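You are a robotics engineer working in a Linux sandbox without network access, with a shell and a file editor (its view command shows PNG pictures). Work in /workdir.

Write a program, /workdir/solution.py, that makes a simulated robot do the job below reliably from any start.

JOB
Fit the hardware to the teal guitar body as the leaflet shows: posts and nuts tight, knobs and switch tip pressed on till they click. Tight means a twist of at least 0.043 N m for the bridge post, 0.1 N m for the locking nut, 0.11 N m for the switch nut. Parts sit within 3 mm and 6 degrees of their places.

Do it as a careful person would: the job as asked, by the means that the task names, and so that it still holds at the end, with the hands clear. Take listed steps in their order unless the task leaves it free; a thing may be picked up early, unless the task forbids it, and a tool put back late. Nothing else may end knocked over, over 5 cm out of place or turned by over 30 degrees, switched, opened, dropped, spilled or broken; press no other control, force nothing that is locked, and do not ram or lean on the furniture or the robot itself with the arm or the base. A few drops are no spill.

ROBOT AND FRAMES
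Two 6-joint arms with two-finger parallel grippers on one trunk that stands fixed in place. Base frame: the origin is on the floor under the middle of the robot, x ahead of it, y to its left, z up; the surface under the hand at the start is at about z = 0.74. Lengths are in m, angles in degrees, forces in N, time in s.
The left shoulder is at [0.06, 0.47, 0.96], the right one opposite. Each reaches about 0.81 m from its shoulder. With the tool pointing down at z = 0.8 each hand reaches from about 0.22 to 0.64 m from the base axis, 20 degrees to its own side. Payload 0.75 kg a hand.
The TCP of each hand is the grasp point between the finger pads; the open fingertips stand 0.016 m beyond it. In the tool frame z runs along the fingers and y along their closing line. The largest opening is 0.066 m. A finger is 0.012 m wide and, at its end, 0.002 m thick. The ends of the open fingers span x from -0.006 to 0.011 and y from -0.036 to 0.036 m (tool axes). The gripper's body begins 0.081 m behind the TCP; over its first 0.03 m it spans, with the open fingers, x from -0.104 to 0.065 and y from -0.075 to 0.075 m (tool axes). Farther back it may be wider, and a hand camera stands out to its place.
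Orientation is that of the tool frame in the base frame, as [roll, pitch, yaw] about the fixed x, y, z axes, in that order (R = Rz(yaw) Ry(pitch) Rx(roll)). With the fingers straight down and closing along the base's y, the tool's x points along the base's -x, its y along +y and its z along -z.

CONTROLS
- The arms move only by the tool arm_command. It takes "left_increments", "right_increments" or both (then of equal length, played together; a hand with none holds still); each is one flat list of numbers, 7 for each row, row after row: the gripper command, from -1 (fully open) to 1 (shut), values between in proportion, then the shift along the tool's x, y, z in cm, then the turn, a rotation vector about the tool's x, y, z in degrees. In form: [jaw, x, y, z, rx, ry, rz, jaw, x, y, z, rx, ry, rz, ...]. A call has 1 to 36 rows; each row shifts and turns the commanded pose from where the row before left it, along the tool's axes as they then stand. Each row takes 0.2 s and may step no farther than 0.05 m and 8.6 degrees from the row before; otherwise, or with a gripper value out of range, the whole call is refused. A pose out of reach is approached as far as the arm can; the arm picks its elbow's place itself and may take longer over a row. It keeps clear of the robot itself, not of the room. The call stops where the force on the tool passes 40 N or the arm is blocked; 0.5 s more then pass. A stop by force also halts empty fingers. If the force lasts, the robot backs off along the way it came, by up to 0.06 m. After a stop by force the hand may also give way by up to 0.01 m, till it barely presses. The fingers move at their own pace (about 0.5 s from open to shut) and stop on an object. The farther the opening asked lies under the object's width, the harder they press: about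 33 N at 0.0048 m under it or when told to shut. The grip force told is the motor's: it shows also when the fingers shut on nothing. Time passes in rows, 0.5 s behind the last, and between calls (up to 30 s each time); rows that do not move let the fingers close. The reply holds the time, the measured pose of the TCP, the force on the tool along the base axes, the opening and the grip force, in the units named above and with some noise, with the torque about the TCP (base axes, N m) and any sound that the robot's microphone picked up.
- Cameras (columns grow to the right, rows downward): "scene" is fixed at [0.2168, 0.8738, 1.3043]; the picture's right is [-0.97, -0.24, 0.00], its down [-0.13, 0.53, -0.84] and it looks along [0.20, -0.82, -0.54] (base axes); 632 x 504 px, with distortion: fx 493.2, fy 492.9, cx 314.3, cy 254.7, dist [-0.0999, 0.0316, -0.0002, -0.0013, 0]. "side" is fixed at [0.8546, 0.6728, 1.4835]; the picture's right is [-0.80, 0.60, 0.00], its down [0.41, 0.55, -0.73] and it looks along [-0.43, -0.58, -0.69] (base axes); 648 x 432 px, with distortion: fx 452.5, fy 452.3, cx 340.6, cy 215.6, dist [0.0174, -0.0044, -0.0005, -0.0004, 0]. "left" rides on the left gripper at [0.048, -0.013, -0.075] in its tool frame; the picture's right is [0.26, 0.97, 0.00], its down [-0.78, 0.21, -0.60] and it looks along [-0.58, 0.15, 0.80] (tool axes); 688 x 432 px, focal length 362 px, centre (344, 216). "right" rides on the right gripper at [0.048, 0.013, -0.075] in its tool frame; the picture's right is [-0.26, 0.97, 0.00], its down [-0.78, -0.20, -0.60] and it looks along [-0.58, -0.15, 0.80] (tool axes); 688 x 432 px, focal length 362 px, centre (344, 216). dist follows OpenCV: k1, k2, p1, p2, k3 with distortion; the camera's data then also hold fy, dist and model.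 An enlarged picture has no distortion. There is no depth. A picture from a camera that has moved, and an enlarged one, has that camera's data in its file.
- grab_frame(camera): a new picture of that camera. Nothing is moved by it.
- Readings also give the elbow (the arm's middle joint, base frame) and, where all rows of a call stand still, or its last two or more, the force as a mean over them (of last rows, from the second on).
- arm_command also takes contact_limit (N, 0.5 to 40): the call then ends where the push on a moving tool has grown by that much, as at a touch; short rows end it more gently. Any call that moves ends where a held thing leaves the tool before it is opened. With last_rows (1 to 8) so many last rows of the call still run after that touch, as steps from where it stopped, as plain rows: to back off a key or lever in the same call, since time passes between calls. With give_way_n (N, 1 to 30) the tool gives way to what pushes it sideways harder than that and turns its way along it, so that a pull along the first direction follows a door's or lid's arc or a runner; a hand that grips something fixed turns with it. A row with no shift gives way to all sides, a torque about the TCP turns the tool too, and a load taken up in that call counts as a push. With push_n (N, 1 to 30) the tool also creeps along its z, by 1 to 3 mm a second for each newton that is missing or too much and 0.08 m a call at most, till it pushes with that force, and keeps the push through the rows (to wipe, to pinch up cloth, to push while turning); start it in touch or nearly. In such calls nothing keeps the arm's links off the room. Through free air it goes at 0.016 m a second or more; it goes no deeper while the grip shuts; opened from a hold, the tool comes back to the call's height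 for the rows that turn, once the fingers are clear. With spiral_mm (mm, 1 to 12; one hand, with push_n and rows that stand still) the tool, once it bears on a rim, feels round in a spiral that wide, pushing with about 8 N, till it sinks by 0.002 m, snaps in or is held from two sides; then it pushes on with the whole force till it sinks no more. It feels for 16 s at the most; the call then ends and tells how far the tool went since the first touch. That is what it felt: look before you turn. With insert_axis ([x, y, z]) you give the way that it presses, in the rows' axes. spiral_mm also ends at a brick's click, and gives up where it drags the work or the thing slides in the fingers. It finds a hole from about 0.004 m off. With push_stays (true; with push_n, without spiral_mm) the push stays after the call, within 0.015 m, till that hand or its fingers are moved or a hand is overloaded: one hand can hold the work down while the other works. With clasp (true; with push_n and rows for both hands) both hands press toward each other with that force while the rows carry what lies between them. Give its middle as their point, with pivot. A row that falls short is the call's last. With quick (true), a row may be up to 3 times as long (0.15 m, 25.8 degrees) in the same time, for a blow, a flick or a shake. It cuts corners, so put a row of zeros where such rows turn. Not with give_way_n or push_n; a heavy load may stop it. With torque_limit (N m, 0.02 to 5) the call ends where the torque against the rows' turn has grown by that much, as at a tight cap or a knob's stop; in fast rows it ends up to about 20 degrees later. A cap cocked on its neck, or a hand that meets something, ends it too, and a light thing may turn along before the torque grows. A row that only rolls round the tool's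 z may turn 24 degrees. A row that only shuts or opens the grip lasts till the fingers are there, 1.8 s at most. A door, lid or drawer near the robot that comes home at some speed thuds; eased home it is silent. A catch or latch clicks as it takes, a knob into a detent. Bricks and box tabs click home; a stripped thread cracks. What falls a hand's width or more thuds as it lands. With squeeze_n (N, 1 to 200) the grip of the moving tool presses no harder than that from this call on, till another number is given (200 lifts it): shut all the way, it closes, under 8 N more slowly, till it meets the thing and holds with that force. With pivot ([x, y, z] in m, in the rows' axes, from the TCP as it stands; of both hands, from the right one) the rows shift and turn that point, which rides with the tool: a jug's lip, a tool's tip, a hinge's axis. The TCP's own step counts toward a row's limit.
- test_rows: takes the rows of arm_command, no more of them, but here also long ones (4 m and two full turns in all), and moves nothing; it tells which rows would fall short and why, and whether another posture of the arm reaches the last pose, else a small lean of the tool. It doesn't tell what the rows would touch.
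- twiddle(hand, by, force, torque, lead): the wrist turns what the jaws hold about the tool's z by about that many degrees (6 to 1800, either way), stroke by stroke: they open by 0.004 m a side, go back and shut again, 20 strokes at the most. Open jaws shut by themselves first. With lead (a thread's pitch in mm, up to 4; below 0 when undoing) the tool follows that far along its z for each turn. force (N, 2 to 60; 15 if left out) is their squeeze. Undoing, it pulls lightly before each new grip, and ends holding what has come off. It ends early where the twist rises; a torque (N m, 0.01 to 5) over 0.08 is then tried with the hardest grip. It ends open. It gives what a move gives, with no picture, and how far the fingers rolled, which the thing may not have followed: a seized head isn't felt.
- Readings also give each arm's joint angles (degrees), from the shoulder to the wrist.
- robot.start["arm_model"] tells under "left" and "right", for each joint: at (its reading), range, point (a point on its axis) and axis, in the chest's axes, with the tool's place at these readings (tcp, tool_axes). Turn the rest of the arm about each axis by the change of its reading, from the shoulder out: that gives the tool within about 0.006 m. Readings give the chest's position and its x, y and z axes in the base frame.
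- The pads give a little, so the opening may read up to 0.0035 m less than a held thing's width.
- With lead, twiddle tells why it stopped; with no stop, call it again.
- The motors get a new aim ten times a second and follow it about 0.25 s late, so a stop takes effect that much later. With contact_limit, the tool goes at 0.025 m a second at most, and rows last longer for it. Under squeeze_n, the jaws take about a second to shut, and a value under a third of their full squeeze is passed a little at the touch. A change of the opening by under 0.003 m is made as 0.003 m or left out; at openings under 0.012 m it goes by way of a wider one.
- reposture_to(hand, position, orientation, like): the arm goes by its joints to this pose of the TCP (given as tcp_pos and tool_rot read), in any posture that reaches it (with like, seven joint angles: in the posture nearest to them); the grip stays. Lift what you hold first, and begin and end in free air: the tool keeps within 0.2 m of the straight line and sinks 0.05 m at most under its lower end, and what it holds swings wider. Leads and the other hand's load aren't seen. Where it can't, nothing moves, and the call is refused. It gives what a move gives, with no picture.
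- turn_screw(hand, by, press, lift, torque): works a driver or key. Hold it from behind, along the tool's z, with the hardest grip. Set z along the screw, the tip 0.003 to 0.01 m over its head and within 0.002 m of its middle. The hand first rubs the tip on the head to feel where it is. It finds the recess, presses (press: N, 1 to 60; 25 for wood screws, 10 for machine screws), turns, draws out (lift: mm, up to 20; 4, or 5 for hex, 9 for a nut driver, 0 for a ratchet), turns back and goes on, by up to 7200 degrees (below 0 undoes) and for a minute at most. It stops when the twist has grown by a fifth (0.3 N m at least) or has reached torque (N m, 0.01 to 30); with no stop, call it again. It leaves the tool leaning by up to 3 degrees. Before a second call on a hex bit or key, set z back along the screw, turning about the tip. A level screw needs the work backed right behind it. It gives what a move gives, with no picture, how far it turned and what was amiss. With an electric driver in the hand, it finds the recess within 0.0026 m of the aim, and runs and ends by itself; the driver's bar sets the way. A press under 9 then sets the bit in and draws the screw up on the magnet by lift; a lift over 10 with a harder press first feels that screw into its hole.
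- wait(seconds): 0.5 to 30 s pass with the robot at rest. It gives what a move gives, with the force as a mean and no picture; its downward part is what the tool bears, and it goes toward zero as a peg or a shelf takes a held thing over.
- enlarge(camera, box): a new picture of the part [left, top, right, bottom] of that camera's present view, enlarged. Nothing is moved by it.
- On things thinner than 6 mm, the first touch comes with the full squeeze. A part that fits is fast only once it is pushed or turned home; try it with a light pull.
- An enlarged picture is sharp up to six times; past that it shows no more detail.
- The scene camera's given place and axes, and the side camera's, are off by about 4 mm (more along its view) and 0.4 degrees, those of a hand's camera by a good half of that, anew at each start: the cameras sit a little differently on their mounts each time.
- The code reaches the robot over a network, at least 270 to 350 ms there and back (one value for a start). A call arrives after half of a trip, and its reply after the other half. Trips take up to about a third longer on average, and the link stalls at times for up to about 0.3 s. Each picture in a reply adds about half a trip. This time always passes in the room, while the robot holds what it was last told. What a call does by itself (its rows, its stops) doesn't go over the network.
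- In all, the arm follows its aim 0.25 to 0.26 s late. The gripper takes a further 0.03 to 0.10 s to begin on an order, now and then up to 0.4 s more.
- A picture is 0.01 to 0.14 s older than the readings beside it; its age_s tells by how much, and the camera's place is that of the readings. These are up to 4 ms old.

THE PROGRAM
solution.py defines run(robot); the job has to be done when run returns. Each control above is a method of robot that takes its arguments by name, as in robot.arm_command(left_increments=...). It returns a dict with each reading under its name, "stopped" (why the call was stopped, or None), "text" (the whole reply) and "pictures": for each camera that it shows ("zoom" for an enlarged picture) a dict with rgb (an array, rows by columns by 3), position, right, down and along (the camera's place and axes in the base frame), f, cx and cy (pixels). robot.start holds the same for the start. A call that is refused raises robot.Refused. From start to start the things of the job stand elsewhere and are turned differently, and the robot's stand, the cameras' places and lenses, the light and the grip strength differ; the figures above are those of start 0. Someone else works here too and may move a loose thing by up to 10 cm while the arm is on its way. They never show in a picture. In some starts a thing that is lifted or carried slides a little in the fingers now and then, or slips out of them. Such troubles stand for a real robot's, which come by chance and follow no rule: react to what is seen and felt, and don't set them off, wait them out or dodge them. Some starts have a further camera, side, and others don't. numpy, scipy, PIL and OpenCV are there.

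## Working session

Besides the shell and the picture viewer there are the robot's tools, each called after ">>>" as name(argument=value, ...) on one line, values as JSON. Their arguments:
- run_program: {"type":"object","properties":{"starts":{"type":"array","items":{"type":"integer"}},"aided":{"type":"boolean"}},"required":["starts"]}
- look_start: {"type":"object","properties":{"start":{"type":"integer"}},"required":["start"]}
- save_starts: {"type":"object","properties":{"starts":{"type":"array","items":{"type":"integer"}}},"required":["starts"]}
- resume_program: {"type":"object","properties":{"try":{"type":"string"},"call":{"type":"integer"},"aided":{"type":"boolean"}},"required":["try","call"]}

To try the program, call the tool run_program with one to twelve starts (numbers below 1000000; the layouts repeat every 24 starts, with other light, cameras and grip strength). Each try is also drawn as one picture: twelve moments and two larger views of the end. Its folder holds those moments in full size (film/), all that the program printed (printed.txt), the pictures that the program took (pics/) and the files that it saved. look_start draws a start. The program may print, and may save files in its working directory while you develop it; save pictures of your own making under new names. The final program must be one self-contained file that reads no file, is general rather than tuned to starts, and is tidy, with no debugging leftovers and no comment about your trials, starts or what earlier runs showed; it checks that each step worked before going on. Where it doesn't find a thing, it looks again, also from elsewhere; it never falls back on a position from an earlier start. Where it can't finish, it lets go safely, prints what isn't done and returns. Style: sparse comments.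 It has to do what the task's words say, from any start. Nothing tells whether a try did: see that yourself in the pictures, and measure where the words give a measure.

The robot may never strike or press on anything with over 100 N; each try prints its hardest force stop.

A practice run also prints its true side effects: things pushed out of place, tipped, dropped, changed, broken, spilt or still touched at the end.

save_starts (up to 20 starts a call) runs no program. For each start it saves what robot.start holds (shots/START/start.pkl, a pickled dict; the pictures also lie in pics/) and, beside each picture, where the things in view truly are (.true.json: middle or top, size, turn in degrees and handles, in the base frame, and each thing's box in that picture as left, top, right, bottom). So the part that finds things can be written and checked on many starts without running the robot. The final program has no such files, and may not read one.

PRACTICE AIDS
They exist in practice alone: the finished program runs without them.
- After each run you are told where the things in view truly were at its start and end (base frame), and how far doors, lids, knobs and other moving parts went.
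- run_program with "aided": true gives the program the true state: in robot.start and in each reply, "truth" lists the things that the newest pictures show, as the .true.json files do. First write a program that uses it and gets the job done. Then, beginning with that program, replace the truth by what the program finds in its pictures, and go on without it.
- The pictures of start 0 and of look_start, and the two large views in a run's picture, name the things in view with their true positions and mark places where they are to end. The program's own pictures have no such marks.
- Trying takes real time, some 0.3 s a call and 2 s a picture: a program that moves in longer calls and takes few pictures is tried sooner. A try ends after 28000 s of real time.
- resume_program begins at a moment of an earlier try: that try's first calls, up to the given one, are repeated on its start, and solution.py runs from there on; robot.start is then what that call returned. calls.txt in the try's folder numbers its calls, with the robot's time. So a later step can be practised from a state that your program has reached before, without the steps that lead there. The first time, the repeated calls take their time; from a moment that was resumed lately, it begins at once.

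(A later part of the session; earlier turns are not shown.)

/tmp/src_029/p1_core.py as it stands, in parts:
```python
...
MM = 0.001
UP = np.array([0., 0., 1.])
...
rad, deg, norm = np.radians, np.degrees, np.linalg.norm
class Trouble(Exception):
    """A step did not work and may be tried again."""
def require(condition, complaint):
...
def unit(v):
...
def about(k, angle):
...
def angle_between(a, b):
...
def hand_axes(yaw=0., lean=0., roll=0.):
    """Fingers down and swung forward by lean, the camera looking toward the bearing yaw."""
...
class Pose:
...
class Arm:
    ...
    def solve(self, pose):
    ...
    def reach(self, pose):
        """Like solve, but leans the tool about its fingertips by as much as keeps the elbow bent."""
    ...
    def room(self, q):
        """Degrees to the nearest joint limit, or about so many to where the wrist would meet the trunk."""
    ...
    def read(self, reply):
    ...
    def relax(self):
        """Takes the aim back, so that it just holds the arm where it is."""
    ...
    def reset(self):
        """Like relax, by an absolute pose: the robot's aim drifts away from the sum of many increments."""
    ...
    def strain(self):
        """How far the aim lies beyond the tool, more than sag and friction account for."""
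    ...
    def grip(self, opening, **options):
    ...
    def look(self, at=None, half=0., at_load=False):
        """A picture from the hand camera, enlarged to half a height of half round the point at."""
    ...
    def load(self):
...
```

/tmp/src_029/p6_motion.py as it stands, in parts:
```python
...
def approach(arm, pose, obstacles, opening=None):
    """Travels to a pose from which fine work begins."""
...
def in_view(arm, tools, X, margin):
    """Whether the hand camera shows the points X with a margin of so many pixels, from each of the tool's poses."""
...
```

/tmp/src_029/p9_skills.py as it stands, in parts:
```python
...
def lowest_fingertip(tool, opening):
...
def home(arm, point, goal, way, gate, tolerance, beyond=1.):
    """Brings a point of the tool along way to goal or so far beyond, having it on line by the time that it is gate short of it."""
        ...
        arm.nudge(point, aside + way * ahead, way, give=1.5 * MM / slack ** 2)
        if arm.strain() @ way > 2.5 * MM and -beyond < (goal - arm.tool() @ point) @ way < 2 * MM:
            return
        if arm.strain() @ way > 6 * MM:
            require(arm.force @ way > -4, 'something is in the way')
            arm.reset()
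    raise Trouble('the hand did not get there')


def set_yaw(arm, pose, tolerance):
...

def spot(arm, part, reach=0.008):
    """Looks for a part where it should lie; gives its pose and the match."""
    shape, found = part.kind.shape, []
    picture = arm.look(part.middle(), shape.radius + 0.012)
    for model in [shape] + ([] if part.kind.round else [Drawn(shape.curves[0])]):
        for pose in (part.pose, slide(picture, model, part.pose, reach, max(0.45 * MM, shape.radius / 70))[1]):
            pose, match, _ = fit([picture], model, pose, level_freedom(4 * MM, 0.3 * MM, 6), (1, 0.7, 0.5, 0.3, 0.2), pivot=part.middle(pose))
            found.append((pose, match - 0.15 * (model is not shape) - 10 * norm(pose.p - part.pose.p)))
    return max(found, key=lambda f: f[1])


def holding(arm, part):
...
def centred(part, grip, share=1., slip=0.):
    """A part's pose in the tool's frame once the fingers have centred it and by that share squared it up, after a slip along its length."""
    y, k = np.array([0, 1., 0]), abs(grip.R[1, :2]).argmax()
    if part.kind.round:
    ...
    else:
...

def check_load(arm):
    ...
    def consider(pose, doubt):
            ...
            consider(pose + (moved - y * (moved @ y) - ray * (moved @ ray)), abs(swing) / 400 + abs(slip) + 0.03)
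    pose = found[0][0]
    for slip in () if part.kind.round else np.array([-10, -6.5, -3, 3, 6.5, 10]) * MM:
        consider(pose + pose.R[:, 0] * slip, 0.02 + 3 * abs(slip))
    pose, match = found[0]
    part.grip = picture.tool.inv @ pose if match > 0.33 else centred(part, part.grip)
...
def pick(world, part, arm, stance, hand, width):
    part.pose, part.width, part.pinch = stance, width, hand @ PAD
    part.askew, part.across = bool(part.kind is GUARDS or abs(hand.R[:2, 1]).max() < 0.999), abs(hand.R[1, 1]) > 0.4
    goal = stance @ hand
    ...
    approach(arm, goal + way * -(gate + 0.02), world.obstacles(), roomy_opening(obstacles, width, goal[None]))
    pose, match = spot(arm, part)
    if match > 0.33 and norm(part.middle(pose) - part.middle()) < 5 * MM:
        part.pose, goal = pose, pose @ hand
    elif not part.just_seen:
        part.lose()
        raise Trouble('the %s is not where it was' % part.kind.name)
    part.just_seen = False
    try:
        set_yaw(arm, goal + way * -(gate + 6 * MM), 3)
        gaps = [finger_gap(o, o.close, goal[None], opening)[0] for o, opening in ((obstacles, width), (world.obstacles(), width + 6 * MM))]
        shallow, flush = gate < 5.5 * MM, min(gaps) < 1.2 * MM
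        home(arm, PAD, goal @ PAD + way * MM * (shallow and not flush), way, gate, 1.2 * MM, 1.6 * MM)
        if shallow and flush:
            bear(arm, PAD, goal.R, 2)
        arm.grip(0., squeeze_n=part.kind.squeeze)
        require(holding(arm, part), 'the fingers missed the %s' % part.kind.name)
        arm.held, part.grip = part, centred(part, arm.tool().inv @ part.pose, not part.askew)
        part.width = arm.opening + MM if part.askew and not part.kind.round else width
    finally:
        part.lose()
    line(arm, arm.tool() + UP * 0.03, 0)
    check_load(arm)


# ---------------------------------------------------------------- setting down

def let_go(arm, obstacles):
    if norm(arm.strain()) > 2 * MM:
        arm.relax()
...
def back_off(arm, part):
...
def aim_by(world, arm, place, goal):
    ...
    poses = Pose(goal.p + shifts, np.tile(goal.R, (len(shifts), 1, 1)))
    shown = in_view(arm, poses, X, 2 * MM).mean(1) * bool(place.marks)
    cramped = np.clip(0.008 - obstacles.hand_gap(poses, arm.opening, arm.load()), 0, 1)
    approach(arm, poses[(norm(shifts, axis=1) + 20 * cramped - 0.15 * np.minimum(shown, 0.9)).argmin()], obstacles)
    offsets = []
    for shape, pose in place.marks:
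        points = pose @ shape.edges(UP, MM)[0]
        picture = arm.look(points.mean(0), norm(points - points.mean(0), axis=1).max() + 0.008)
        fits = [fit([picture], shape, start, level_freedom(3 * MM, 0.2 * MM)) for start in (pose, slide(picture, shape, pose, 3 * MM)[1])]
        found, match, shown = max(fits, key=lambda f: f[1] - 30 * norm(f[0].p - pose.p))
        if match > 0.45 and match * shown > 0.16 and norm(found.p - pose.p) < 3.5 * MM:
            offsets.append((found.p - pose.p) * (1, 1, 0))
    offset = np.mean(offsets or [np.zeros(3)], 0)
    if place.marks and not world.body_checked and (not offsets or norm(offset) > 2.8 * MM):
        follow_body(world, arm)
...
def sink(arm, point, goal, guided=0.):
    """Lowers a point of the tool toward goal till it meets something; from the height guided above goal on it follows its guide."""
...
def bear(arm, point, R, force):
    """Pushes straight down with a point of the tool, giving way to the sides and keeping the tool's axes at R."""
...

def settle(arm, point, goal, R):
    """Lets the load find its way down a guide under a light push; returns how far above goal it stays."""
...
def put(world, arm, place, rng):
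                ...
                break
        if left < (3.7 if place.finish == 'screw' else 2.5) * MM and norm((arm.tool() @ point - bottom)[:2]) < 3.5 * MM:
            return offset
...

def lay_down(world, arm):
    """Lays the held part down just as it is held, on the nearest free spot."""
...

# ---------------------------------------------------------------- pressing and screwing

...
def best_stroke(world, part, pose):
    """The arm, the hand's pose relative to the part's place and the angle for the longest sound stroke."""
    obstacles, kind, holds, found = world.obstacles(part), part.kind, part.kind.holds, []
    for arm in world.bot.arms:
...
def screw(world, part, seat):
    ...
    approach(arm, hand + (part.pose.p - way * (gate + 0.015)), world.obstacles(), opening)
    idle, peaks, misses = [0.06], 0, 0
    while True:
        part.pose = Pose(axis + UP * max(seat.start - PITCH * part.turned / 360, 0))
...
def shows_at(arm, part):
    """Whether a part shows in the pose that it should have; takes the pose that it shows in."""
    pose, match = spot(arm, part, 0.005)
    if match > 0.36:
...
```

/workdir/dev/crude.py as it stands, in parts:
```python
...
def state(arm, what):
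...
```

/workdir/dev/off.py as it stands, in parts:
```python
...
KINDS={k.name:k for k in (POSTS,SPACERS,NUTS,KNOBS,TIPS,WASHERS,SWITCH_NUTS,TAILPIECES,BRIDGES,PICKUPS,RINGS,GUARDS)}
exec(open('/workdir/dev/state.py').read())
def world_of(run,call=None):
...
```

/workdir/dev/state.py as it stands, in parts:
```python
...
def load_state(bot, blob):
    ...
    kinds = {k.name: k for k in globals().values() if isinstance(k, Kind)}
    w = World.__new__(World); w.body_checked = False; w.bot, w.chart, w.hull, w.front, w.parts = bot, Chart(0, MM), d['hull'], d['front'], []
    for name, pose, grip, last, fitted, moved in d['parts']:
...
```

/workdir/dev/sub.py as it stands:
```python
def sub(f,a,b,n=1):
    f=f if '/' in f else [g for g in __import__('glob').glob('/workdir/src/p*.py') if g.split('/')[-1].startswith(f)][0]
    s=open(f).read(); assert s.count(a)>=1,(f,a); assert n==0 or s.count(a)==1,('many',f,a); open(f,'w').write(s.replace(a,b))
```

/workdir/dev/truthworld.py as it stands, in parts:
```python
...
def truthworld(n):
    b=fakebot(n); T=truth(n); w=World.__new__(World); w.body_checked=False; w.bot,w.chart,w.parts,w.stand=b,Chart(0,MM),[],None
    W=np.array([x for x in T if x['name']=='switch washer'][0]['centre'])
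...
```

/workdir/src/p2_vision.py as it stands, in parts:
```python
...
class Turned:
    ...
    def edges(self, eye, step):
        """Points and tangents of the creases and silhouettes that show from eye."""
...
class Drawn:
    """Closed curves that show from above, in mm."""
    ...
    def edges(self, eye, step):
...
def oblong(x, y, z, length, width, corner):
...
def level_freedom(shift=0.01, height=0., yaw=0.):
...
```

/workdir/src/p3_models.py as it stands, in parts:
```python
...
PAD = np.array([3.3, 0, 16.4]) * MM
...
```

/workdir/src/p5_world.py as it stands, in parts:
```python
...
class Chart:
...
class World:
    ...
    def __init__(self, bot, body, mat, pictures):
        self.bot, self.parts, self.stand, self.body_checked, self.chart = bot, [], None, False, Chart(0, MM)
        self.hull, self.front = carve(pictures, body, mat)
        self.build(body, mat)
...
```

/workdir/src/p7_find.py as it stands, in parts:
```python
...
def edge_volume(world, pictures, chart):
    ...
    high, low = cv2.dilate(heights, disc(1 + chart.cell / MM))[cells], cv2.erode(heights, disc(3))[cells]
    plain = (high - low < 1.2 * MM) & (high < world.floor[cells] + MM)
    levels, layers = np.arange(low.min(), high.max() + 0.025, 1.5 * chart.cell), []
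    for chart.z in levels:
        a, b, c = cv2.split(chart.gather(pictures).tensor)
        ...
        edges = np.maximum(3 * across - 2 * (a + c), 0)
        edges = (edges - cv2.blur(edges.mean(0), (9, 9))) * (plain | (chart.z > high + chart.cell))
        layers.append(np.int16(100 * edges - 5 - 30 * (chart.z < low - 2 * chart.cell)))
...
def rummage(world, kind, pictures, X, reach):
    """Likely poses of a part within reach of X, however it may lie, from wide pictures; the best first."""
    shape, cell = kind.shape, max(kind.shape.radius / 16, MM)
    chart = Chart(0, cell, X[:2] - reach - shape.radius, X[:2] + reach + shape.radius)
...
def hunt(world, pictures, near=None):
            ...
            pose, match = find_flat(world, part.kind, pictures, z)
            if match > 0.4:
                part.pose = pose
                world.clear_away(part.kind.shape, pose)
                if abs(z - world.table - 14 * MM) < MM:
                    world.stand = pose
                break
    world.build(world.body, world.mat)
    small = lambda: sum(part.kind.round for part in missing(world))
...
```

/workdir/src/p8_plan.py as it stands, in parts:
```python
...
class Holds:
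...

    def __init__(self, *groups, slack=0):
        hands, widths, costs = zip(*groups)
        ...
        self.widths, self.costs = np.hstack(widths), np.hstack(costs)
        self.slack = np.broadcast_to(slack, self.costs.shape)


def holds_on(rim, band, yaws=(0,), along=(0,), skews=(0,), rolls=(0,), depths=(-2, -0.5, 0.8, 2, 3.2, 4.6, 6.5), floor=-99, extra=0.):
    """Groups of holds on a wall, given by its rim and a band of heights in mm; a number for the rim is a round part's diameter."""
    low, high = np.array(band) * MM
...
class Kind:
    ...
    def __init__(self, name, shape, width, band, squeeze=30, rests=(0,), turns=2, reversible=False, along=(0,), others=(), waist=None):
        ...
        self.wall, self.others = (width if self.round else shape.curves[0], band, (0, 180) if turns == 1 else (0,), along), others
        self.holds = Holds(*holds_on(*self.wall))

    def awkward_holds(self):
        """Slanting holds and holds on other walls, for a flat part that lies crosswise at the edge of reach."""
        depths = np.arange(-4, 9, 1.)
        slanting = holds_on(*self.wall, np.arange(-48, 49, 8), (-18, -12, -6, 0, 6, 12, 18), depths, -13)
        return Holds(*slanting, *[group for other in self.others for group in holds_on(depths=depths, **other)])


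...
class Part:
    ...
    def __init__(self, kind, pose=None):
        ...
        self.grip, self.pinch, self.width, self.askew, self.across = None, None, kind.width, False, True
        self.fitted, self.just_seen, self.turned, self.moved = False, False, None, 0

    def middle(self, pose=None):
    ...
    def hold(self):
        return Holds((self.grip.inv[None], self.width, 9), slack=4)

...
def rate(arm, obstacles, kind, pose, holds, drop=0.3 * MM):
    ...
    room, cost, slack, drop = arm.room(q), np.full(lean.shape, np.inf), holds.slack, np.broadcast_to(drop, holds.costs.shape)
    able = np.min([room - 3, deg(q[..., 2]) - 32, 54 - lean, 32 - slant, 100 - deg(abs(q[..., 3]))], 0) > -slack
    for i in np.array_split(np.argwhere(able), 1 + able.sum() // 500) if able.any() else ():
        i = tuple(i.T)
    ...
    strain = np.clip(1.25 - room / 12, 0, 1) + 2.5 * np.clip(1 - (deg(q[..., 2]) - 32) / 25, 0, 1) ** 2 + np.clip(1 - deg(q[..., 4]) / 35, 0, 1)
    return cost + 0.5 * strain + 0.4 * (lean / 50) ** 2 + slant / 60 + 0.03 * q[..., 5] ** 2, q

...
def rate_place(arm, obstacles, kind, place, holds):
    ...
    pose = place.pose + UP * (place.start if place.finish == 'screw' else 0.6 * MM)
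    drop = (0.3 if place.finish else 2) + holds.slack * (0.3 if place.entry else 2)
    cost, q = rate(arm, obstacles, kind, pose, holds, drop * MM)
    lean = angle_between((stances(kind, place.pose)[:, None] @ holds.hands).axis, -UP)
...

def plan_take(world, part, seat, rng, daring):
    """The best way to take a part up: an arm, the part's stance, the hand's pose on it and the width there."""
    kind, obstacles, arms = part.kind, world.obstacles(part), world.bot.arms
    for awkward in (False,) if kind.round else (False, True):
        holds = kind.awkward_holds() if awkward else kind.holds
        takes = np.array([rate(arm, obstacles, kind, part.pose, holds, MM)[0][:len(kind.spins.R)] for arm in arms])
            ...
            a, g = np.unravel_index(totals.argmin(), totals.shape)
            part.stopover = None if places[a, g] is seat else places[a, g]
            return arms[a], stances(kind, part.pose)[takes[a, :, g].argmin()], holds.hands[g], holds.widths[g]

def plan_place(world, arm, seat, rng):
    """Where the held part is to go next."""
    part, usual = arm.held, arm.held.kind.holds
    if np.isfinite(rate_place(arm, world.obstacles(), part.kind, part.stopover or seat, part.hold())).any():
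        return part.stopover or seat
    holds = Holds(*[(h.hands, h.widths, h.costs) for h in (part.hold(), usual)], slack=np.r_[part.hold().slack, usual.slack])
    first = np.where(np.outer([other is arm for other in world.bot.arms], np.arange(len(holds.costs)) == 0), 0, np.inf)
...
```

```bash
cd /workdir; cat dev/off.py dev/build.sh dev/lg.sh; cat > /tmp/e1.py <<'EOF'
exec(open('/workdir/dev/sub.py').read())
sub('p8',"""        self.holds = Holds(*holds_on(*self.wall))
""","""        self.holds = Holds(*holds_on(*self.wall))
        self.sure = 0.14 * len(shape.edges(np.array([0.04, 0.1, 0.16]), MM)[0])
""")
sub('p5',"""        self.bot, self.parts, self.stand, self.body_checked, self.chart = bot, [], None, False, Chart(0, MM)
""","""        self.bot, self.chart, self.parts, self.vain_grasps, self.stand, self.body_checked = bot, Chart(0, MM), [], [], None, False
""")
sub('/workdir/dev/state.py',"w.body_checked = False;","w.body_checked = False; w.vain_grasps = [];")
sub('/workdir/dev/truthworld.py',"w.body_checked=False;","w.body_checked=False; w.vain_grasps=[];")
sub('/workdir/dev/x3.py'," confirm "," inspect ")
sub('p7',"max(kind.shape.radius / 16, MM)","max(kind.shape.radius / 14, MM)")
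EOF
python /tmp/e1.py; cat > /tmp/t.py <<'EOF'
exec(open('/workdir/dev/off.py').read())
for k in [v for v in globals().values() if isinstance(v,Kind)]: print(k.name, round(k.sure), len(k.holds.costs))
EOF
OMP_NUM_THREADS=1 python /tmp/t.py
```

```text
import sys,pickle,glob,cv2,time,numpy as np
np.set_printoptions(precision=2,suppress=True,linewidth=200)
for f in sorted(glob.glob('/workdir/src/p*.py')): exec(compile(open(f).read(),f,'exec'))
class Fake: pass
def fakebot(n):
    r=Fake(); r.start=pickle.load(open(f'/workdir/shots/{n}/start.pkl','rb')); return Bot(r)
def shots(run,only=None):
    out=[]
    for i,s in enumerate(pickle.load(open(run+'/shots.pkl','rb'))):
        if only and not any(o in s['name'] for o in only): continue
        f=glob.glob('%s/s%03d_*'%(run,i))[0]
        p=Picture(cv2.imread(f)[:,:,::-1].copy(),s['f'],s['c'],Pose(s['p'],s['R'])); p.i=i
        p.__dict__.update({k:v for k,v in s.items() if k not in('p','R','tool')})
        if 'tool' in s:
            p.tool=Pose(*s['tool']); p.fingers=s.get('fingers') or [(p.pose.inv@p.tool)@c for c in finger_hulls(p.opening)]
        out.append(p)
    return out
def draw(pic,shape=None,pose=None,im=None,col=(0,255,0),step=.6e-3,text=None):
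    if im is None: im=np.ascontiguousarray(pic.rgb[:,:,::-1]).astype(np.uint8)
    if shape is not None:
        for u in outline_in(pic,shape,pose,step)[1]:
            if abs(u).max()<3000: cv2.circle(im,(int(u[0]*16),int(u[1]*16)),14,col,-1,cv2.LINE_AA,4)
    if text: cv2.putText(im,text,(125,20),0,.6,(0,255,255),2)
    return im
def grid(ims,cols,s=1,crop=0,out='/workdir/pics/t.png'):
    ims=[i[:,crop:i.shape[1]-crop] for i in ims]
    if s!=1: ims=[cv2.resize(i,None,fx=s,fy=s,interpolation=cv2.INTER_AREA) for i in ims]
    h=max(i.shape[0] for i in ims); w=max(i.shape[1] for i in ims)
    ims=[np.pad(i,((0,h-i.shape[0]),(0,w-i.shape[1]),(0,0))) for i in ims]
    while len(ims)%cols: ims.append(ims[0]*0)
    cv2.imwrite(out,np.vstack([np.hstack(ims[i:i+cols]) for i in range(0,len(ims),cols)]))
def rect(pic,O,a,b,ea,eb,k=16,step=2):
    xs=np.arange(-ea,ea,1/k); ys=np.arange(eb[1],eb[0],-1/k)
    P=O+xs[None,:,None]*a/1000+ys[:,None,None]*b/1000
    im=cv2.remap(pic.rgb[:,:,::-1],pic.project(P).astype(np.float32),None,cv2.INTER_LINEAR); g=im.copy()
    for x in range(-int(ea//step)*step,int(ea)+1,step):
        u=int((x+ea)*k); cv2.line(g,(u,0),(u,len(ys)),(0,255,0) if x%(5*step) else (0,0,255)); cv2.putText(im,str(x),(u-5,10),0,.33,(255,255,0))
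    for y in range(-int(-eb[0]//step)*step,int(eb[1])+1,step):
        v=int((eb[1]-y)*k); cv2.line(g,(0,v),(len(xs),v),(0,255,0) if y%(5*step) else (0,0,255)); cv2.putText(im,str(y),(0,v+3),0,.33,(255,255,0))
    im=cv2.addWeighted(im,.8,g,.2,0); cv2.putText(im,getattr(pic,'name',''),(30,len(ys)-5),0,.5,(0,255,255)); return im
def tri(pics,uvs):
    A=np.zeros((3,3));b=np.zeros(3)
    for p,uv in zip(pics,uvs):
        d=unit(p.ray(uv)); M=np.eye(3)-np.outer(d,d); A+=M;b+=M@p.pose.p
    return np.linalg.solve(A,b)
def side(pic,O,ea=12,eb=(-6,20),**k):
    d=unit((O-pic.pose.p)*[1,1,0]); return rect(pic,np.array(O),np.cross(d,UP),UP,ea,eb,**k)
def survey_of(run,n=None,only=['wide']):
    n=int(run.split('start')[-1]) if n is None else n
    b=fakebot(n%24); P=shots(run,only)
    for p in P: p.arm=b.left if p.side=='left' else b.right; p.arm.place_picture(p)
    return b,P
def calibrated(run):
    b,P=survey_of(run)
    for a,c in zip(b.arms,pickle.load(open(run+'/cal.pkl','rb'))[0]): a.offset,a.mount=c[:6],c[6:]
    for p in P: p.arm.place_picture(p)
    return b,P
def mosaic(P,z,cell=.001,slant=45,**k):
    ch=Chart(z,cell,**k); A=np.array([np.where(ch.shown(p,slant)[...,None]>0,ch.warp(p,p.rgb),np.nan) for p in P],np.float16)
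    import warnings; warnings.simplefilter('ignore')
    out=np.zeros(A.shape[1:],np.uint8)
    for i in range(0,len(out),50): out[i:i+50]=np.nan_to_num(np.nanmedian(A[:,i:i+50].astype(np.float32),0))
    return ch,out
def topview(ch,im,step=.05):
    im=np.ascontiguousarray(im[::-1,::-1,::-1]); H,W=im.shape[:2]
    for x in np.arange(.0,1,step):
        r=int(H-1-(x-ch.low[0])/ch.cell); cv2.line(im,(0,r),(12,r),(0,255,0)); cv2.putText(im,'%.2f'%x,(14,r+4),0,.4,(0,255,0))
    for y in np.arange(-.8,.8,step):
        c=int(W-1-(y-ch.low[1])/ch.cell); cv2.line(im,(c,0),(c,12),(0,255,0)); cv2.putText(im,'%.2f'%y,(c-14,24),0,.35,(0,255,0))
    return im
import json
def truth(n):
    T={}
    for f in glob.glob('/workdir/shots/%d/pics/*.true.json'%(n%24)):
        for t in json.load(open(f))['things']: T[t['name'],tuple(t['centre'])]=t
    return list(T.values())
def known(n):
    run='runs/013_start%d'%n; b,P=calibrated(run); c=pickle.load(open(run+'/cal.pkl','rb')); return b,P,Pose(*c[1]),Pose(*c[2])
def surveyed(run,only=None):
    n=int(run.split('start')[-1]); b=fakebot(n%24); c=pickle.load(open(run+'/cal.pkl','rb'))
    for a,v in zip(b.arms,c[0]): a.offset,a.mount=v[:6],v[6:]
    P=shots(run,only)
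    for p in P: p.arm=b.left if p.side=='left' else b.right; p.arm.place_picture(p)
    return b,P,Pose(*c[1]),Pose(*c[2]),c
def finely(run,use=None):
    b,P,G,M,c=surveyed(run); S=[];Q=[]
    for p in P:
        if p.name.startswith('mark') and int(p.name[4:])<17:
            k=int(p.name[4:]); t=int(k>=13); s=sighting(p,*(FIXTURES+MAT_MARKS)[k],(G,M)[t])
            if s: S.append((t,*s)); Q.append(p)
    (G,M),miss=calibrate_finely(b.arms,Q,S,(G,M),c[3]); print('miss',miss/MM,len(S))
    for p in P: p.arm.place_picture(p)
    return b,P,G,M,c,S,Q
def plan_view(P,pose,z,x=(-200,200),y=(-280,200),k=2,n=5):
    xs=np.arange(*x,1/k); ys=np.arange(y[1],y[0],-1/k); X=pose@(np.dstack([*np.meshgrid(xs,ys),np.full((len(ys),len(xs)),z)])*MM)
    A=[];W=[]
    for p in P:
        uv=p.project(X).astype(np.float32); ok=cv2.remap(p.free(),uv,None,cv2.INTER_NEAREST)>0
        if ok.any(): A.append(cv2.remap(p.rgb[:,:,::-1],uv,None,cv2.INTER_LINEAR)); W.append((ok*unit(p.pose.p-X)[...,2]).astype(np.float32))
    A=np.array(A); o=np.argsort(-np.array(W),0)[:n]
    im=np.median(np.take_along_axis(A,o[...,None],0),0); im=np.uint8(np.clip(255*(im/255)**.6,0,255)).copy()
    for v in range(x[0],x[1],20): u=int((v-x[0])*k); cv2.line(im,(u,0),(u,8),(0,255,0)); cv2.putText(im,str(v),(u-12,20),0,.33,(0,255,0))
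    for v in range(y[0],y[1],20): u=int((y[1]-v)*k); cv2.line(im,(0,u),(8,u),(0,255,0)); cv2.putText(im,str(v),(10,u+4),0,.33,(0,255,0))
    return im
KINDS={k.name:k for k in (POSTS,SPACERS,NUTS,KNOBS,TIPS,WASHERS,SWITCH_NUTS,TAILPIECES,BRIDGES,PICKUPS,RINGS,GUARDS)}
exec(open('/workdir/dev/state.py').read())
def world_of(run,call=None):
    run='/workdir/runs/'+run; n=int(run.split('start')[-1]); b=fakebot(n%24)
    return load_state(b,open(run+('/state_%d.bin'%call if call else '/state.bin'),'rb').read())
def log_of(run): return pickle.load(open('/workdir/runs/'+run+'/log.pkl','rb'))
def truth_at(L,call,name=''):
    return [(t['name'],t['centre'],t['size'],t['yaw'],t['tilt']) for t in L[call-1]['r'].get('truth',[]) if name in t['name']]
#!/bin/bash
cd /workdir; cat src/p*.py dev/devrun.py "$@" > solution.py; python -m py_compile solution.py && wc -l solution.py
#!/bin/bash
# lg.sh RUN from to  (call numbers)
awk -v a=$2 -v b=$3 '{n=substr($1,2)+0} n>=a && n<=b' /workdir/runs/$1/out.txt | grep -v "${4:-stops so far: [0-9]*$\|nudge\|revolve\|travel\|let_go\| sink\| put \| pick \|set_down\|set_yaw}" | sed 's/ turn \[[^]]*\] F/ F/; s/ lead \[.*//; s/  */ /g; s/tilt /t/g; s/yaw /y/g' | cut -c1-200
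bridge post 16 716
spacer 24 824
locking nut 18 830
knob 33 838
switch tip 11 836
switch washer 51 654
switch nut 36 758
tailpiece 85 455
bridge 69 455
pickup 85 273
pickup ring 127 455
finger guard 64 809
```

```bash
cd /workdir; cat > /tmp/t.py <<'EOF'
import re,glob,numpy as np
S=[]
for f in sorted(glob.glob('runs/02[89]_*/out.txt')):
    buf=[]
    for l in open(f):
        if ' nudge ' in l:
            m=re.search(r'strain \[([^]]*)\] F \[([^]]*)\]',l); buf.append((np.array(m.group(1).split(),float),np.array(m.group(2).split(),float),l[:14]))
        elif re.search(r'\] +home ',l):
            if buf:
                k=max(buf,key=lambda b:np.hypot(*b[0][:2])); S.append((np.hypot(*k[0][:2]),f,k[2],k[0],k[1],'TROUBLE' in l))
            buf=[]
        elif re.search(r'\] +sink ',l): buf=[]
v=np.array([s[0] for s in S]); print(len(v),np.percentile(v,[50,90,99,99.7]))
for s in sorted(S,key=lambda s:-s[0])[:14]: print(s)
EOF
python /tmp/t.py
```

```text
634 [0.86376359 1.93069571 3.12633717 4.72327495]
(np.float64(8.656587087299474), 'runs/029_start29/out.txt', '[1062 1929s]  ', array([6.66, 5.53, 0.96]), array([-12.2,   8.4,  -1.7]), False)
(np.float64(7.19461604256961), 'runs/029_start25/out.txt', '[1368 2555s]  ', array([ 4.03, -5.96, -0.02]), array([4.9, 5.7, 5.7]), False)
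(np.float64(4.445627064880724), 'runs/029_start25/out.txt', '[683 1273s]   ', array([-1.94, -4.  ,  1.02]), array([-10.3,   7.4,   0. ]), False)
(np.float64(4.313560014651471), 'runs/029_start25/out.txt', '[303 543s]    ', array([-3.02,  3.08, -6.41]), array([ 2.6, -1.8,  1. ]), False)
(np.float64(3.766497046328326), 'runs/029_start26/out.txt', '[381 753s]    ', array([ 0.59, -3.72,  3.97]), array([-5.7,  6.7,  0.5]), False)
(np.float64(3.3072798490602517), 'runs/029_start30/out.txt', '[410 764s]    ', array([2.7 , 1.91, 0.16]), array([-5.5,  6. ,  1.2]), False)
(np.float64(3.1969516730785905), 'runs/029_start36/out.txt', '[326 592s]    ', array([ 0.82,  3.09, -0.09]), array([ 1.3, -2.4,  1.1]), False)
(np.float64(2.982968320314515), 'runs/029_start29/out.txt', '[772 1402s]   ', array([ 2.34, -1.85, -0.01]), array([-2.6, -1.8,  0.3]), False)
(np.float64(2.9786574156824415), 'runs/029_start29/out.txt', '[1137 2115s]  ', array([2.68, 1.3 , 5.24]), array([ 6.4, -6.5, -0.5]), False)
(np.float64(2.970151511286924), 'runs/029_start26/out.txt', '[530 1015s]   ', array([-2.13,  2.07, -2.74]), array([ 1.3, -0.7,  2.4]), False)
(np.float64(2.912902332725902), 'runs/028_start17/out.txt', '[665 1072s]   ', array([-1.85, -2.25, -0.15]), array([ 4.4, -2.2, -0.3]), False)
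(np.float64(2.9072323608545636), 'runs/029_start36/out.txt', '[359 660s]    ', array([ 1.34,  2.58, -0.19]), array([ 2.7, -3.2,  0.1]), False)
(np.float64(2.903876719146321), 'runs/029_start36/out.txt', '[352 644s]    ', array([ 2.41,  1.62, -0.2 ]), array([-5.8,  4.5,  0.6]), False)
(np.float64(2.7684652788142383), 'runs/029_start36/out.txt', '[714 1376s]   ', array([1.38, 2.4 , 3.35]), array([ 4.9, -4.8, -0.3]), False)
```

```bash
cd /workdir; dev/lg.sh 029_start29 1050 1075 "stops so far: [0-9]*$\|revolve\|travel"; echo; dev/lg.sh 029_start25 1355 1376 "stops so far: [0-9]*$\|revolve"
```

```text
[1050 1912s] check_load 0s 0.7686 s83 grip [0.06 0.51 2.62] axis [ 0.01 0. -1. ] q[ 45. 48. 56. -2. 77. 135.] open 14.5 sq 25
[1051 1914s] set_y3s miss [-1.07 -0.94 0.86] turn [-0.02 -0.04 0.24]
[1052 1916s] nudge [-1.04 -0.95 -4.82] got [ 0.09 -1.01 -1.57] strain [-1.86 -0.48 -1.76] F [ 2.4 -1.2 0.7]
[1053 1917s] nudge [-1.13 0.06 -4.03] got [-2.92 0.08 -6.12] strain [-0.24 -0.24 0. ] F [ 2.5 -1.3 1.3]
[1054 1918s] nudge [ 1.79 -0.02 1.05] got [ 0.32 -0.07 -0.4 ] strain [ 0.78 0.32 -0.01] F [ 0.9 -0.2 0.7]
[1055 1920s] nudge [1.47 0.04 1.46] got [-0.1 0.39 -0.79] strain [ 1.75 0.3 -0.02] F [-1.9 1.7 5.6]
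[1056 1921s] nudge [ 1.57 -0.35 2.25] got [ 0.12 -0.28 -0.1 ] strain [2.17 1.05 0.04] F [-9.9 9.8 4.6]
[1057 1922s] nudge [ 1.45 -0.07 2.35] got [-0.15 -0.06 -0.02] strain [3.28 1.41 1.21] F [-9.5 7.9 0. ]
[1058 1923s] nudge [ 1.6 -0.02 2.37] got [ 0.12 -0.05 -0.04] strain [4. 2.59 1.16] F [-11.4 8.9 -0.4]
[1059 1925s] nudge [1.48 0.03 2.42] got [-0.07 0.03 -0.02] strain [4.42 3.35 0.9 ] F [-10.4 8.4 -3.1]
[1060 1926s] nudge [1.56 0. 2.43] got [ 0.01 -0.02 0.08] strain [4.75 4.27 0.35] F [-11.6 9.7 -2.2]
[1061 1927s] nudge [1.55 0.02 2.36] got [ 0.4 -0.53 1.3 ] strain [5.22 5.21 0. ] F [-12. 10. -0.8]
[1062 1929s] nudge [1.14 0.55 1.06] got [-0.1 0.03 0.12] strain [6.66 5.53 0.96] F [-12.2 8.4 -1.7]
[1063 1930s] nudge [1.24 0.52 0.93] got [10.92 2.52 4.54] strain [-0.87 1.38 -0.17] F [-4.5 5. 0.3]
[1064 1932s] nudge [-9.68 -2. -3.3 ] got [-9.57 -2. -1.47] strain [-0.79 0.82 -0.15] F [ 5.7 -5.3 -0.7]
[1065 1933s] nudge [-0.12 0. -2.13] got [ 0.04 -0.75 -0.82] strain [-0.79 0.82 -0.38] F [ 4.8 -4.9 -0.9]
[1065 1933s] home 19s miss [-0.16 0.75 -1.31]
[1066 1934s] nudge [-0.16 0.75 -2.5 ] got [-1.12 0.57 -2.87] strain [-0.4 1.24 0.04] F [ 4.4 -5. -0.7]
[1067 1936s] nudge [ 0.97 0.18 -2.5 ] got [-0.38 0.1 -0.61] strain [0.68 1.59 0.02] F [ 2.9 -5.1 2.4]
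[1068 1937s] nudge [ 1.35 0.07 -2.13] got [ 0.08 -0.04 -0.04] strain [ 2.08 1.43 -0.01] F [ 1.3 -3.4 5.7]
[1069 1938s] nudge [ 1.27 0.12 -2.1 ] got [ 0.09 -0.07 0.04] strain [ 3.27 1.49 -0.67] F [ 0.7 -0.7 8. ]
[1070 1939s] nudge [ 1.18 0.19 -2.14] got [-0.04 0.03 -0.01] strain [ 3.7 2.35 -4.27] F [-1.6 0.3 10.3]
[1070 1939s] sink 6s 
[1071 1941s] bear 2.0 got [0.01 0.16 0. ] z 813.0 F [-0.4 1.2 7.3]
[1072 1942s] bear 4.5 got [ 0.09 -0.11 -0.12] z 812.9 F [-1.5 3.3 9.2]
[1072 1942s] settle 2s 0.001716 
[1072 1942s] put 41s [0. 0. 0.] 
[1075 1953s] bear -3.0 got [-0.07 -0.25 0.04] z 814.2 F [ -2.7 2.3 -12.5]

[1355 2537s] nudge [ 1.15 -0.65 -5.57] got [ 1.78 -0.66 -3.07] strain [-0.31 -0.37 -0.67] F [ 6.6 4.6 -0.3]
[1356 2538s] nudge [-0.62 0.01 -4.03] got [-0.5 -0.55 -3.02] strain [-0.03 -0.02 -0.13] F [ 6.6 4.4 -1. ]
[1357 2540s] nudge [-0.13 0.56 -1.05] got [-0.35 -0.29 -1.31] strain [-0.33 0.72 0.02] F [ 3.3 1.1 -0.6]
[1357 2540s] home 4s miss [0.22 0.85 0.26]
[1358 2541s] nudge [ 0.22 0.85 -7. ] got [ 0.7 0.77 -5.71] strain [-0.53 0.75 -0.09] F [3.7 1.9 0.2]
[1359 2543s] nudge [-0.48 0.08 -5.87] got [ 0.72 1.15 -2.65] strain [-0.69 -0.46 -1.53] F [1.1 1.2 1. ]
[1360 2544s] nudge [-1.2 -1.07 -4.04] got [-1.58 -0.23 -4.1 ] strain [-0.35 -0.22 -0.65] F [3.2 0.9 2.2]
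[1361 2546s] nudge [ 0.38 -0.84 -0.98] got [ 0.05 0.04 -0.06] strain [-0.21 -0.99 -1.7 ] F [2.6 2. 3.6]
[1362 2547s] nudge [ 0.33 -0.88 -0.92] got [-0.02 0.12 0.03] strain [ 0.05 -1.72 -2.3 ] F [2. 2.8 3.2]
[1363 2548s] nudge [ 0.34 -1. -0.95] got [ 0.16 -0.05 -0.08] strain [ 0.6 -1.73 -1.06] F [4.2 3.2 7.2]
[1364 2550s] nudge [ 0.18 -0.95 -0.87] got [-0.13 0.09 0.01] strain [ 0.92 -2.59 -1.65] F [3.1 2.4 7.9]
[1365 2551s] nudge [ 0.32 -1.04 -0.88] got [ 0.01 0.03 -0.05] strain [ 1.51 -3.07 -0.99] F [3.7 3.7 6.6]
[1366 2552s] nudge [ 0.3 -1.08 -0.83] got [-0.08 0.01 -0.03] strain [ 2.64 -3.91 -0.02] F [4.4 3.7 6.7]
[1367 2553s] nudge [ 0.38 -1.09 -0.8 ] got [0.04 0.04 0.02] strain [ 2.85 -5.26 -0.76] F [2.9 3.8 6.2]
[1368 2555s] nudge [ 0.34 -1.12 -0.82] got [-0.01 0. 0. ] strain [ 4.03 -5.96 -0.02] F [4.9 5.7 5.7]
[1368 2555s] home 15s miss [ 0.35 -1.12 -0.83]
[1369 2556s] nudge [ 0.35 -1.12 -2.5 ] got [ 0.06 -0.07 -0.1 ] strain [ 3.79 -7.09 -2.42] F [2.9 4. 8.3]
[1369 2556s] sink 1s 
[1370 2557s] bear 2.0 got [ 0.25 -0.19 -0.18] z 799.4 F [-7.8 -4.6 8.2]
[1371 2558s] bear 4.5 got [-0.1 -0.12 0. ] z 799.4 F [-4.2 -2.1 10.8]
[1371 2558s] settle 3s 0.003943 
[1373 2562s] lift_off 4s 
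[1374 2564s] >> arm_command stops so far: 1 | stopped in row 3 (right hand): the held thing left the tool; the commanded pose is now the measured one
[1375 2565s] travel TROUBLE the arm was stopped on its way
[1375 2565s] aim_by TROUBLE the arm was stopped on its way
[1375 2565s] put TROUBLE the arm was stopped on its way
[1375 2565s] set_down TROUBLE the arm was stopped on its way
```

```bash
cd /workdir; cat > /tmp/e2.py <<'EOF'
exec(open('/workdir/dev/sub.py').read())
# ---- find
sub('p7',"""    plain = (high - low < 1.2 * MM) & (high < world.floor[cells] + MM)
""","""    plain = (high - low < 1.2 * MM) & (high < world.floor[cells] + MM)
    clear = (world.floor[cells] > world.table - 0.01) & (world.ground[cells] < high + 0.045)
""")
sub('p7',"* (plain | (chart.z > high + chart.cell))","* (plain | (chart.z > high + chart.cell)) * clear")
sub('p7',"""            if match > 0.4:
                part.pose = pose
                world.clear_away(part.kind.shape, pose)
                if abs(z - world.table - 14 * MM) < MM:
                    world.stand = pose
                break
""","""            if match > 0.4 and part.last is not None:
                assign(world, inspect(world, part.kind, pose))
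            elif match > 0.4:
                part.pose = pose
                world.clear_away(part.kind.shape, pose)
                if abs(z - world.table - 14 * MM) < MM:
                    world.stand = pose
            if part.pose is not None:
                break
""")
# ---- plan
sub('p8',"""    def __init__(self, *groups, slack=0):""","""    def __init__(self, *groups, slack=3):""")
sub('p8',"""        self.slack = np.broadcast_to(slack, self.costs.shape)
""","""        self.slack = np.broadcast_to(slack, self.costs.shape)

    def group(self):
        return self.hands, self.widths, self.costs
""")
sub('p8',"""        \"\"\"Slanting holds and holds on other walls, for a flat part that lies crosswise at the edge of reach.\"\"\"
        depths = np.arange(-4, 9, 1.)
        slanting = holds_on(*self.wall, np.arange(-48, 49, 8), (-18, -12, -6, 0, 6, 12, 18), depths, -13)
        return Holds(*slanting, *[group for other in self.others for group in holds_on(depths=depths, **other)])
""","""        \"\"\"Holds for a flat part that lies crosswise at the edge of reach, on its side or on its back.\"\"\"
        depths = np.arange(-4, 9, 1.)
        groups = list(holds_on(*self.wall, np.arange(-48, 49, 8), (-18, -12, -6, 0, 6, 12, 18), depths, -13))
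        groups += [group for other in self.others for group in holds_on(depths=depths, **other)]
        for R in about(0, rad([90, 180, 270])):
            low, high = (bound(self.shape.corners @ R.T, 0) / MM for bound in (np.min, np.max))
            rim = oblong(*(low + high) / 2, *(high - low)[:2], 0.5)
            for hands, widths, costs in holds_on(rim, (max(high[2] - 9, low[2]), high[2]), along=(-12, 0, 12), depths=(1.8, 3.2, 4.6)):
                groups.append((Pose(R=R.T) @ hands, widths, costs))
        return Holds(*groups)
""")
sub('p8',"""        self.fitted, self.just_seen, self.turned, self.moved = False, False, None, 0
""","""        self.fitted, self.just_seen, self.turned, self.moved, self.patience = False, False, None, 0, 0
""")
sub('p8',"slack=4)","slack=6)")
sub('p8',"""    able = np.min([room - 3, deg(q[..., 2]) - 32, 54 - lean, 32 - slant, 100 - deg(abs(q[..., 3]))], 0) > -slack
""","""    excess = np.max([3 - room, 32 - deg(q[..., 2]), lean - 54, slant - 32, deg(abs(q[..., 3])) - 100], 0)
    able = (excess < slack) & (room > -1)
""")
sub('p8',"""    return cost + 0.5 * strain + 0.4""","""    return cost + 0.4 * np.maximum(excess, 0) + 0.5 * strain + 0.4""")
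sub('p8',"""    drop = (0.3 if place.finish else 2) + holds.slack * (0.3 if place.entry else 2)
""","""    drop = (2 if place.entry and not place.finish else 0.35) + (holds.slack > 3) * (1.2 if place.entry else 8)
""")
sub('p8',"""def plan_take(world, part, seat, rng, daring):
    \"\"\"The best way to take a part up: an arm, the part's stance, the hand's pose on it and the width there.\"\"\"
""","""def plan_take(world, part, seat, rng, daring):
    \"\"\"The best way to take a part up: an arm, the part's stance, the hand's pose on it and the width there.

    An awkward hold serves only to lay the part down better.\"\"\"
""")
sub('p8',"""            part.stopover = None if places[a, g] is seat else places[a, g]
""","""            part.stopover, part.patience = None if places[a, g] is seat else places[a, g], 0 if awkward else 3
""")
sub('p8',"""    \"\"\"Where the held part is to go next.\"\"\"
    part, usual = arm.held, arm.held.kind.holds
""","""    \"\"\"Where the held part is to go next, if this hold is still to be used.\"\"\"
    part, usual = arm.held, arm.held.kind.holds
    if part.patience <= 0:
        return None
""")
sub('p8',"""Holds(*[(h.hands, h.widths, h.costs) for h in (part.hold(), usual)], slack""","""Holds(part.hold().group(), usual.group(), slack""")
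# ---- skills
sub('p9',"""        if arm.strain() @ way > 2.5 * MM and -beyond < (goal - arm.tool() @ point) @ way < 2 * MM:
            return
        if arm.strain() @ way > 6 * MM:
            require(arm.force @ way > -4, 'something is in the way')
            arm.reset()
""","""        strain, miss = arm.strain(), goal - arm.tool() @ point
        if strain @ way > 2.5 * MM and -beyond < miss @ way < 2 * MM:
            return
        if strain @ way > 6 * MM:
            require(arm.force @ way > -4, 'something is in the way')
            arm.reset()
        elif norm(np.cross(strain, way)) > 3.5 * MM:
            arm.relax()
            if norm(miss) < 2.5 * MM:
                return
""")
sub('p9',"""def spot(arm, part, reach=0.008):
    \"\"\"Looks for a part where it should lie; gives its pose and the match.\"\"\"
    shape, found = part.kind.shape, []
    picture = arm.look(part.middle(), shape.radius + 0.012)
    for model in [shape] + ([] if part.kind.round else [Drawn(shape.curves[0])]):
        for pose in (part.pose, slide(picture, model, part.pose, reach, max(0.45 * MM, shape.radius / 70))[1]):
            pose, match, _ = fit([picture], model, pose, level_freedom(4 * MM, 0.3 * MM, 6), (1, 0.7, 0.5, 0.3, 0.2), pivot=part.middle(pose))
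            found.append((pose, match - 0.15 * (model is not shape) - 10 * norm(pose.p - part.pose.p)))
    return max(found, key=lambda f: f[1])
""","""def spot(arm, part, reach, height):
    \"\"\"Looks for a part within reach of where it should lie and about so far off its height; gives its pose and the match.\"\"\"
    shape, found = part.kind.shape, []
    picture, ways = arm.look(part.middle(), shape.radius + 0.012), level_freedom(3.5 * MM, height, 6)
    ray = unit(part.middle() - picture.pose.p)
    for model in [shape] + ([] if part.kind.round else [Drawn(shape.curves[0])]):
        slid = slide(picture, model, part.pose, reach, max(0.45 * MM, shape.radius / 70))[1]
        for pose in [part.pose] + [slid + ray * k * height for k in (0, -2, 2)]:
            pose, match, _ = fit([picture], model, pose, ways, (1, 0.7, 0.5, 0.3, 0.2), pivot=part.middle(pose))
            found.append((pose, match - 0.15 * (model is not shape) - 10 * norm(pose.p - part.pose.p)))
    return max(found, key=lambda f: f[1])
""")
sub('p9',"abs(grip.R[1, :2]).argmax()","abs(grip.R[1]).argmax()")
sub('p9',"""    pose = found[0][0]
    for slip in""","""    pose = found[0][0]
    if part.kind.round and len(part.kind.sides) == 1:
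        consider(pose @ part.kind.over, 0.07)
    for slip in""")
sub('p9',"abs(hand.R[:2, 1]).max() < 0.999","abs(hand.R[:, 1]).max() < 0.999")
sub('p9',"""    pose, match = spot(arm, part)
    if match > 0.33 and norm(part.middle(pose) - part.middle()) < 5 * MM:
        part.pose, goal = pose, pose @ hand
    elif not part.just_seen:
        part.lose()
        raise Trouble('the %s is not where it was' % part.kind.name)
    part.just_seen = False
    try:
        set_yaw(arm, goal + way * -(gate + 6 * MM), 3)
        gaps = [finger_gap(o, o.close, goal[None], opening)[0] for o, opening in ((obstacles, width), (world.obstacles(), width + 6 * MM))]
        shallow, flush = gate < 5.5 * MM, min(gaps) < 1.2 * MM
        home(arm, PAD, goal @ PAD + way * MM * (shallow and not flush), way, gate, 1.2 * MM, 1.6 * MM)
        if shallow and flush:
            bear(arm, PAD, goal.R, 2)
        arm.grip(0., squeeze_n=part.kind.squeeze)
        require(holding(arm, part), 'the fingers missed the %s' % part.kind.name)
""","""    gaps = [finger_gap(o, o.close, goal[None], opening)[0] for o, opening in ((obstacles, width), (world.obstacles(), width + 6 * MM))]
    shallow, flush = gate < 5.5 * MM, gate < 7 * MM and min(gaps) < 1.2 * MM
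    try:
        (pose, match), fresh, part.just_seen = spot(arm, part, 0.008, 1.8 * MM), part.just_seen, False
        if match > 0.33 and norm(part.middle(pose) - part.middle()) < 6 * MM:
            part.pose, goal = pose, pose @ hand
        else:
            world.vain_grasps.append(part.middle())
            require(fresh and match > 0.2, 'the %s is not where it was' % part.kind.name)
        set_yaw(arm, goal + way * -(gate + 6 * MM), 3)
        deeper = goal.axis * (2 * MM, 2 * MM, 0) + way * MM * (shallow and not flush)
        home(arm, PAD, goal @ PAD + deeper, way, gate, 1.2 * MM, 1.6 * MM)
        if flush:
            touch_down(arm, goal.R)
        arm.grip(0., squeeze_n=part.kind.squeeze)
        if not holding(arm, part):
            world.vain_grasps.append(part.middle())
            raise Trouble('the fingers missed the %s' % part.kind.name)
""")
sub('p9',"""    shown = in_view(arm, poses, X, 2 * MM).mean(1) * bool(place.marks)""","""    shown = in_view(arm, poses, X, 4 * MM).mean(1) * bool(place.marks)""")
sub('p9',"""        fits = [fit([picture], shape, start, level_freedom(3 * MM, 0.2 * MM)) for start in (pose, slide(picture, shape, pose, 3 * MM)[1])]
        found, match, shown = max(fits, key=lambda f: f[1] - 30 * norm(f[0].p - pose.p))
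        if match > 0.45 and match * shown > 0.16 and norm(found.p - pose.p) < 3.5 * MM:
            offsets.append((found.p - pose.p) * (1, 1, 0))
""","""        fits = [fit([picture], shape, start, ways) for start in (pose, slide(picture, shape, pose, 3 * MM)[1])]
        fits.append(fit([picture], shape, slide(picture, shape, pose, 3.5 * MM, 0.2 * MM, 0.5 * MM)[1], ways, (0.3, 0.2, 0.15)))
        found, match, shown = max(fits, key=lambda f: f[1] - 30 * norm(f[0].p - pose.p))
        if match > 0.45 and match * shown > 0.16 and norm(found.p - pose.p) < 4 * MM:
            offsets.append(found.p - pose.p)
""")
sub('p9',"""    offsets = []
""","""    offsets, ways = [], level_freedom(3 * MM, MM)
""")
sub('p9',"norm(offset) > 2.8 * MM","norm(offset[:2]) > 2.8 * MM")
sub('p9',"""def settle(arm, point, goal, R):""","""def touch_down(arm, R):
    \"\"\"Lets the fingertips down till they rest on something.\"\"\"
    for _ in range(4):
        before = arm.tool() @ PAD
        bear(arm, PAD, R, 2)
        if (before - arm.tool() @ PAD)[2] < 0.7 * MM:
            break


def settle(arm, point, goal, R):""")
sub('p9',"if left < (3.7 if place.finish == 'screw' else 2.5) * MM","if left < (3.7 + attempt if place.finish == 'screw' else 2.5) * MM")
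s=open('/workdir/src/p9_skills.py').read()
a=s.index('def lay_down'); b=s.index('# ---------------------------------------------------------------- pressing')
s=s[:a]+'''def restful_axes(part):
    """The hand's axes that bring a held part nearest to a sound rest; an overturned flat part then topples toward its base."""
    R = hand_axes(0, *np.array(list(itertools.product(np.arange(-45, 46, 5.), repeat=2))).T)
    attitude, incline = R @ part.grip.R, angle_between(R[..., 2], -UP)
    tilt, slope = angle_between(attitude[..., 2], UP), deg(np.arcsin(np.clip(abs(attitude[:, 2, 0]), 0, 1)))
    badness = abs(tilt[:, None] - part.kind.rests).min(1) + 3 * slope * (not part.kind.round) + 0.1 * incline
    return R[(badness + 999 * (incline > 52)).argmin()]


def lay_down(world, arm):
    """Lays the held part down on a free spot nearby that is within easy reach."""
    part, obstacles, found = arm.held, world.obstacles(), []
    for R in about(2, rad(np.arange(0, 360, 30))) @ restful_axes(part):
        tool = Pose(R=R)
        pose = tool @ part.grip
        lowest = min((tool @ arm.load()[0])[:, 2].min(), lowest_fingertip(tool, part.width + 8 * MM))
        for spare in (0.024, 0.012, 0.004):
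            spots = free_spots(world, obstacles, part.kind.shape, pose + -part.middle(pose), spare)[::7]
            if len(spots):
                tools = Pose(spots - (*part.middle(pose)[:2], lowest - MM), np.tile(R, (len(spots), 1, 1)))
                qs = arm.solve(tools)
                badness = norm(tools.p - arm.tool().p, axis=1) + 2 * np.maximum(norm((spots - arm.shoulder)[:, :2], axis=1) - 0.52, 0)
                badness += np.clip(1 - arm.room(qs) / 8, 0, 9) + (abs(qs[:, 3]) > rad(95)) + 0.001 / spare + 0.02 * abs(qs[:, 5] - arm.q[5])
                badness += obstacles.gap(obstacles.wide, tools, np.vstack([HAND, *both_fingers(FINGER[8:], part.width + 8 * MM)])) < 3 * MM
                found.append((badness.min(), tools[badness.argmin()]))
    goal = min(found, key=lambda f: f[0])[1]
    approach(arm, goal + UP * 0.02, obstacles)
    sink(arm, PAD, goal @ PAD - UP * MM)
    let_go(arm, obstacles)
    back_off(arm, part)
    part.lose()


'''+s[b:]
open('/workdir/src/p9_skills.py','w').write(s)
sub('p9',"obstacles, kind, holds, found = world.obstacles(part), part.kind, part.kind.holds, []","obstacles, kind, holds, found = world.obstacles(part), part.kind, Holds(part.kind.holds.group(), slack=0), []")
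sub('p9',"pose, match = spot(arm, part, 0.005)","pose, match = spot(arm, part, 0.005, 0.3 * MM)")
sub('p9',"""    idle, peaks, misses = [0.06], 0, 0
""","""    idle, peaks, misses, loose = [0.06], 0, 0, part.turned == 0
""")
EOF
python /tmp/e2.py; grep -n "def screw" -A36 src/p9_skills.py
```

```text
379:def screw(world, part, seat):
380-    """Turns a part down its thread, stroke by stroke, till the twist has again and again stood well over what is asked."""
381-    axis, due = np.r_[part.pose.p[:2], seat.pose.p[2]], 360 * seat.start / PITCH
382-    arm, hand, arc = best_stroke(world, part, Pose(axis))
383-    opening = roomy_opening(world.obstacles(part), part.width, (hand + axis).turned(about(2, -rad(np.arange(0, arc, 7.5))), axis) + UP * 4 * MM)
384-    way, gate = descent(hand), clearance(part, hand + part.pose.p)
385-    approach(arm, hand + (part.pose.p - way * (gate + 0.015)), world.obstacles(), opening)
386-    idle, peaks, misses, loose = [0.06], 0, 0, part.turned == 0
387-    while True:
388-        part.pose = Pose(axis + UP * max(seat.start - PITCH * part.turned / 360, 0))
389-        home(arm, PAD, hand @ PAD + part.pose.p, way, gate, 1.3 * MM, 1.3 * MM)
390-        arm.grip(0., squeeze_n=part.kind.squeeze)
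391-        tool, done, gate = arm.tool(), 0, 0
392-        core = tool.inv @ part.middle()
393-        while done < arc and peaks < 3 and holding(arm, part) and norm((arm.tool() @ core - axis)[:2]) < 4.5 * MM:
394-            piece = min(arc - done, 100, max(20, due - 220 - part.turned))
395-            revolve(arm, tool, axis, done + np.linspace(0, piece, 2 + int(piece / 8))[1:])
396-            done, part.turned = done + piece, part.turned + piece
397-            if part.turned < due - 200:
398-                idle.append(arm.torque[2])
399-            else:
400-                peaks += holding(arm, part) and arm.torque[2] > max(np.median(idle), 0.05) + max(0.8 * seat.twist, 0.07)
401-        arm.grip(opening)
402-        misses = 0 if done else misses + 1
403-        if peaks >= 3 or misses > 2 or part.turned > due + 3 * 360:
404-            break
405-        revolve(arm, hand + part.pose.p, axis, np.r_[done, np.arange(done, 0, -7.5), 0], 4 * MM)
406-    back_off(arm, part)
407-    part.pose = Pose(axis)
408-    if misses > 2 or not shows_at(arm, part):
409-        part.lose()
410-    require(peaks >= 3, 'the %s does not get tight' % part.kind.name)
411-    part.fitted = True
412-
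413-
414-def shows_at(arm, part):
415-    """Whether a part shows in the pose that it should have; takes the pose that it shows in."""
```

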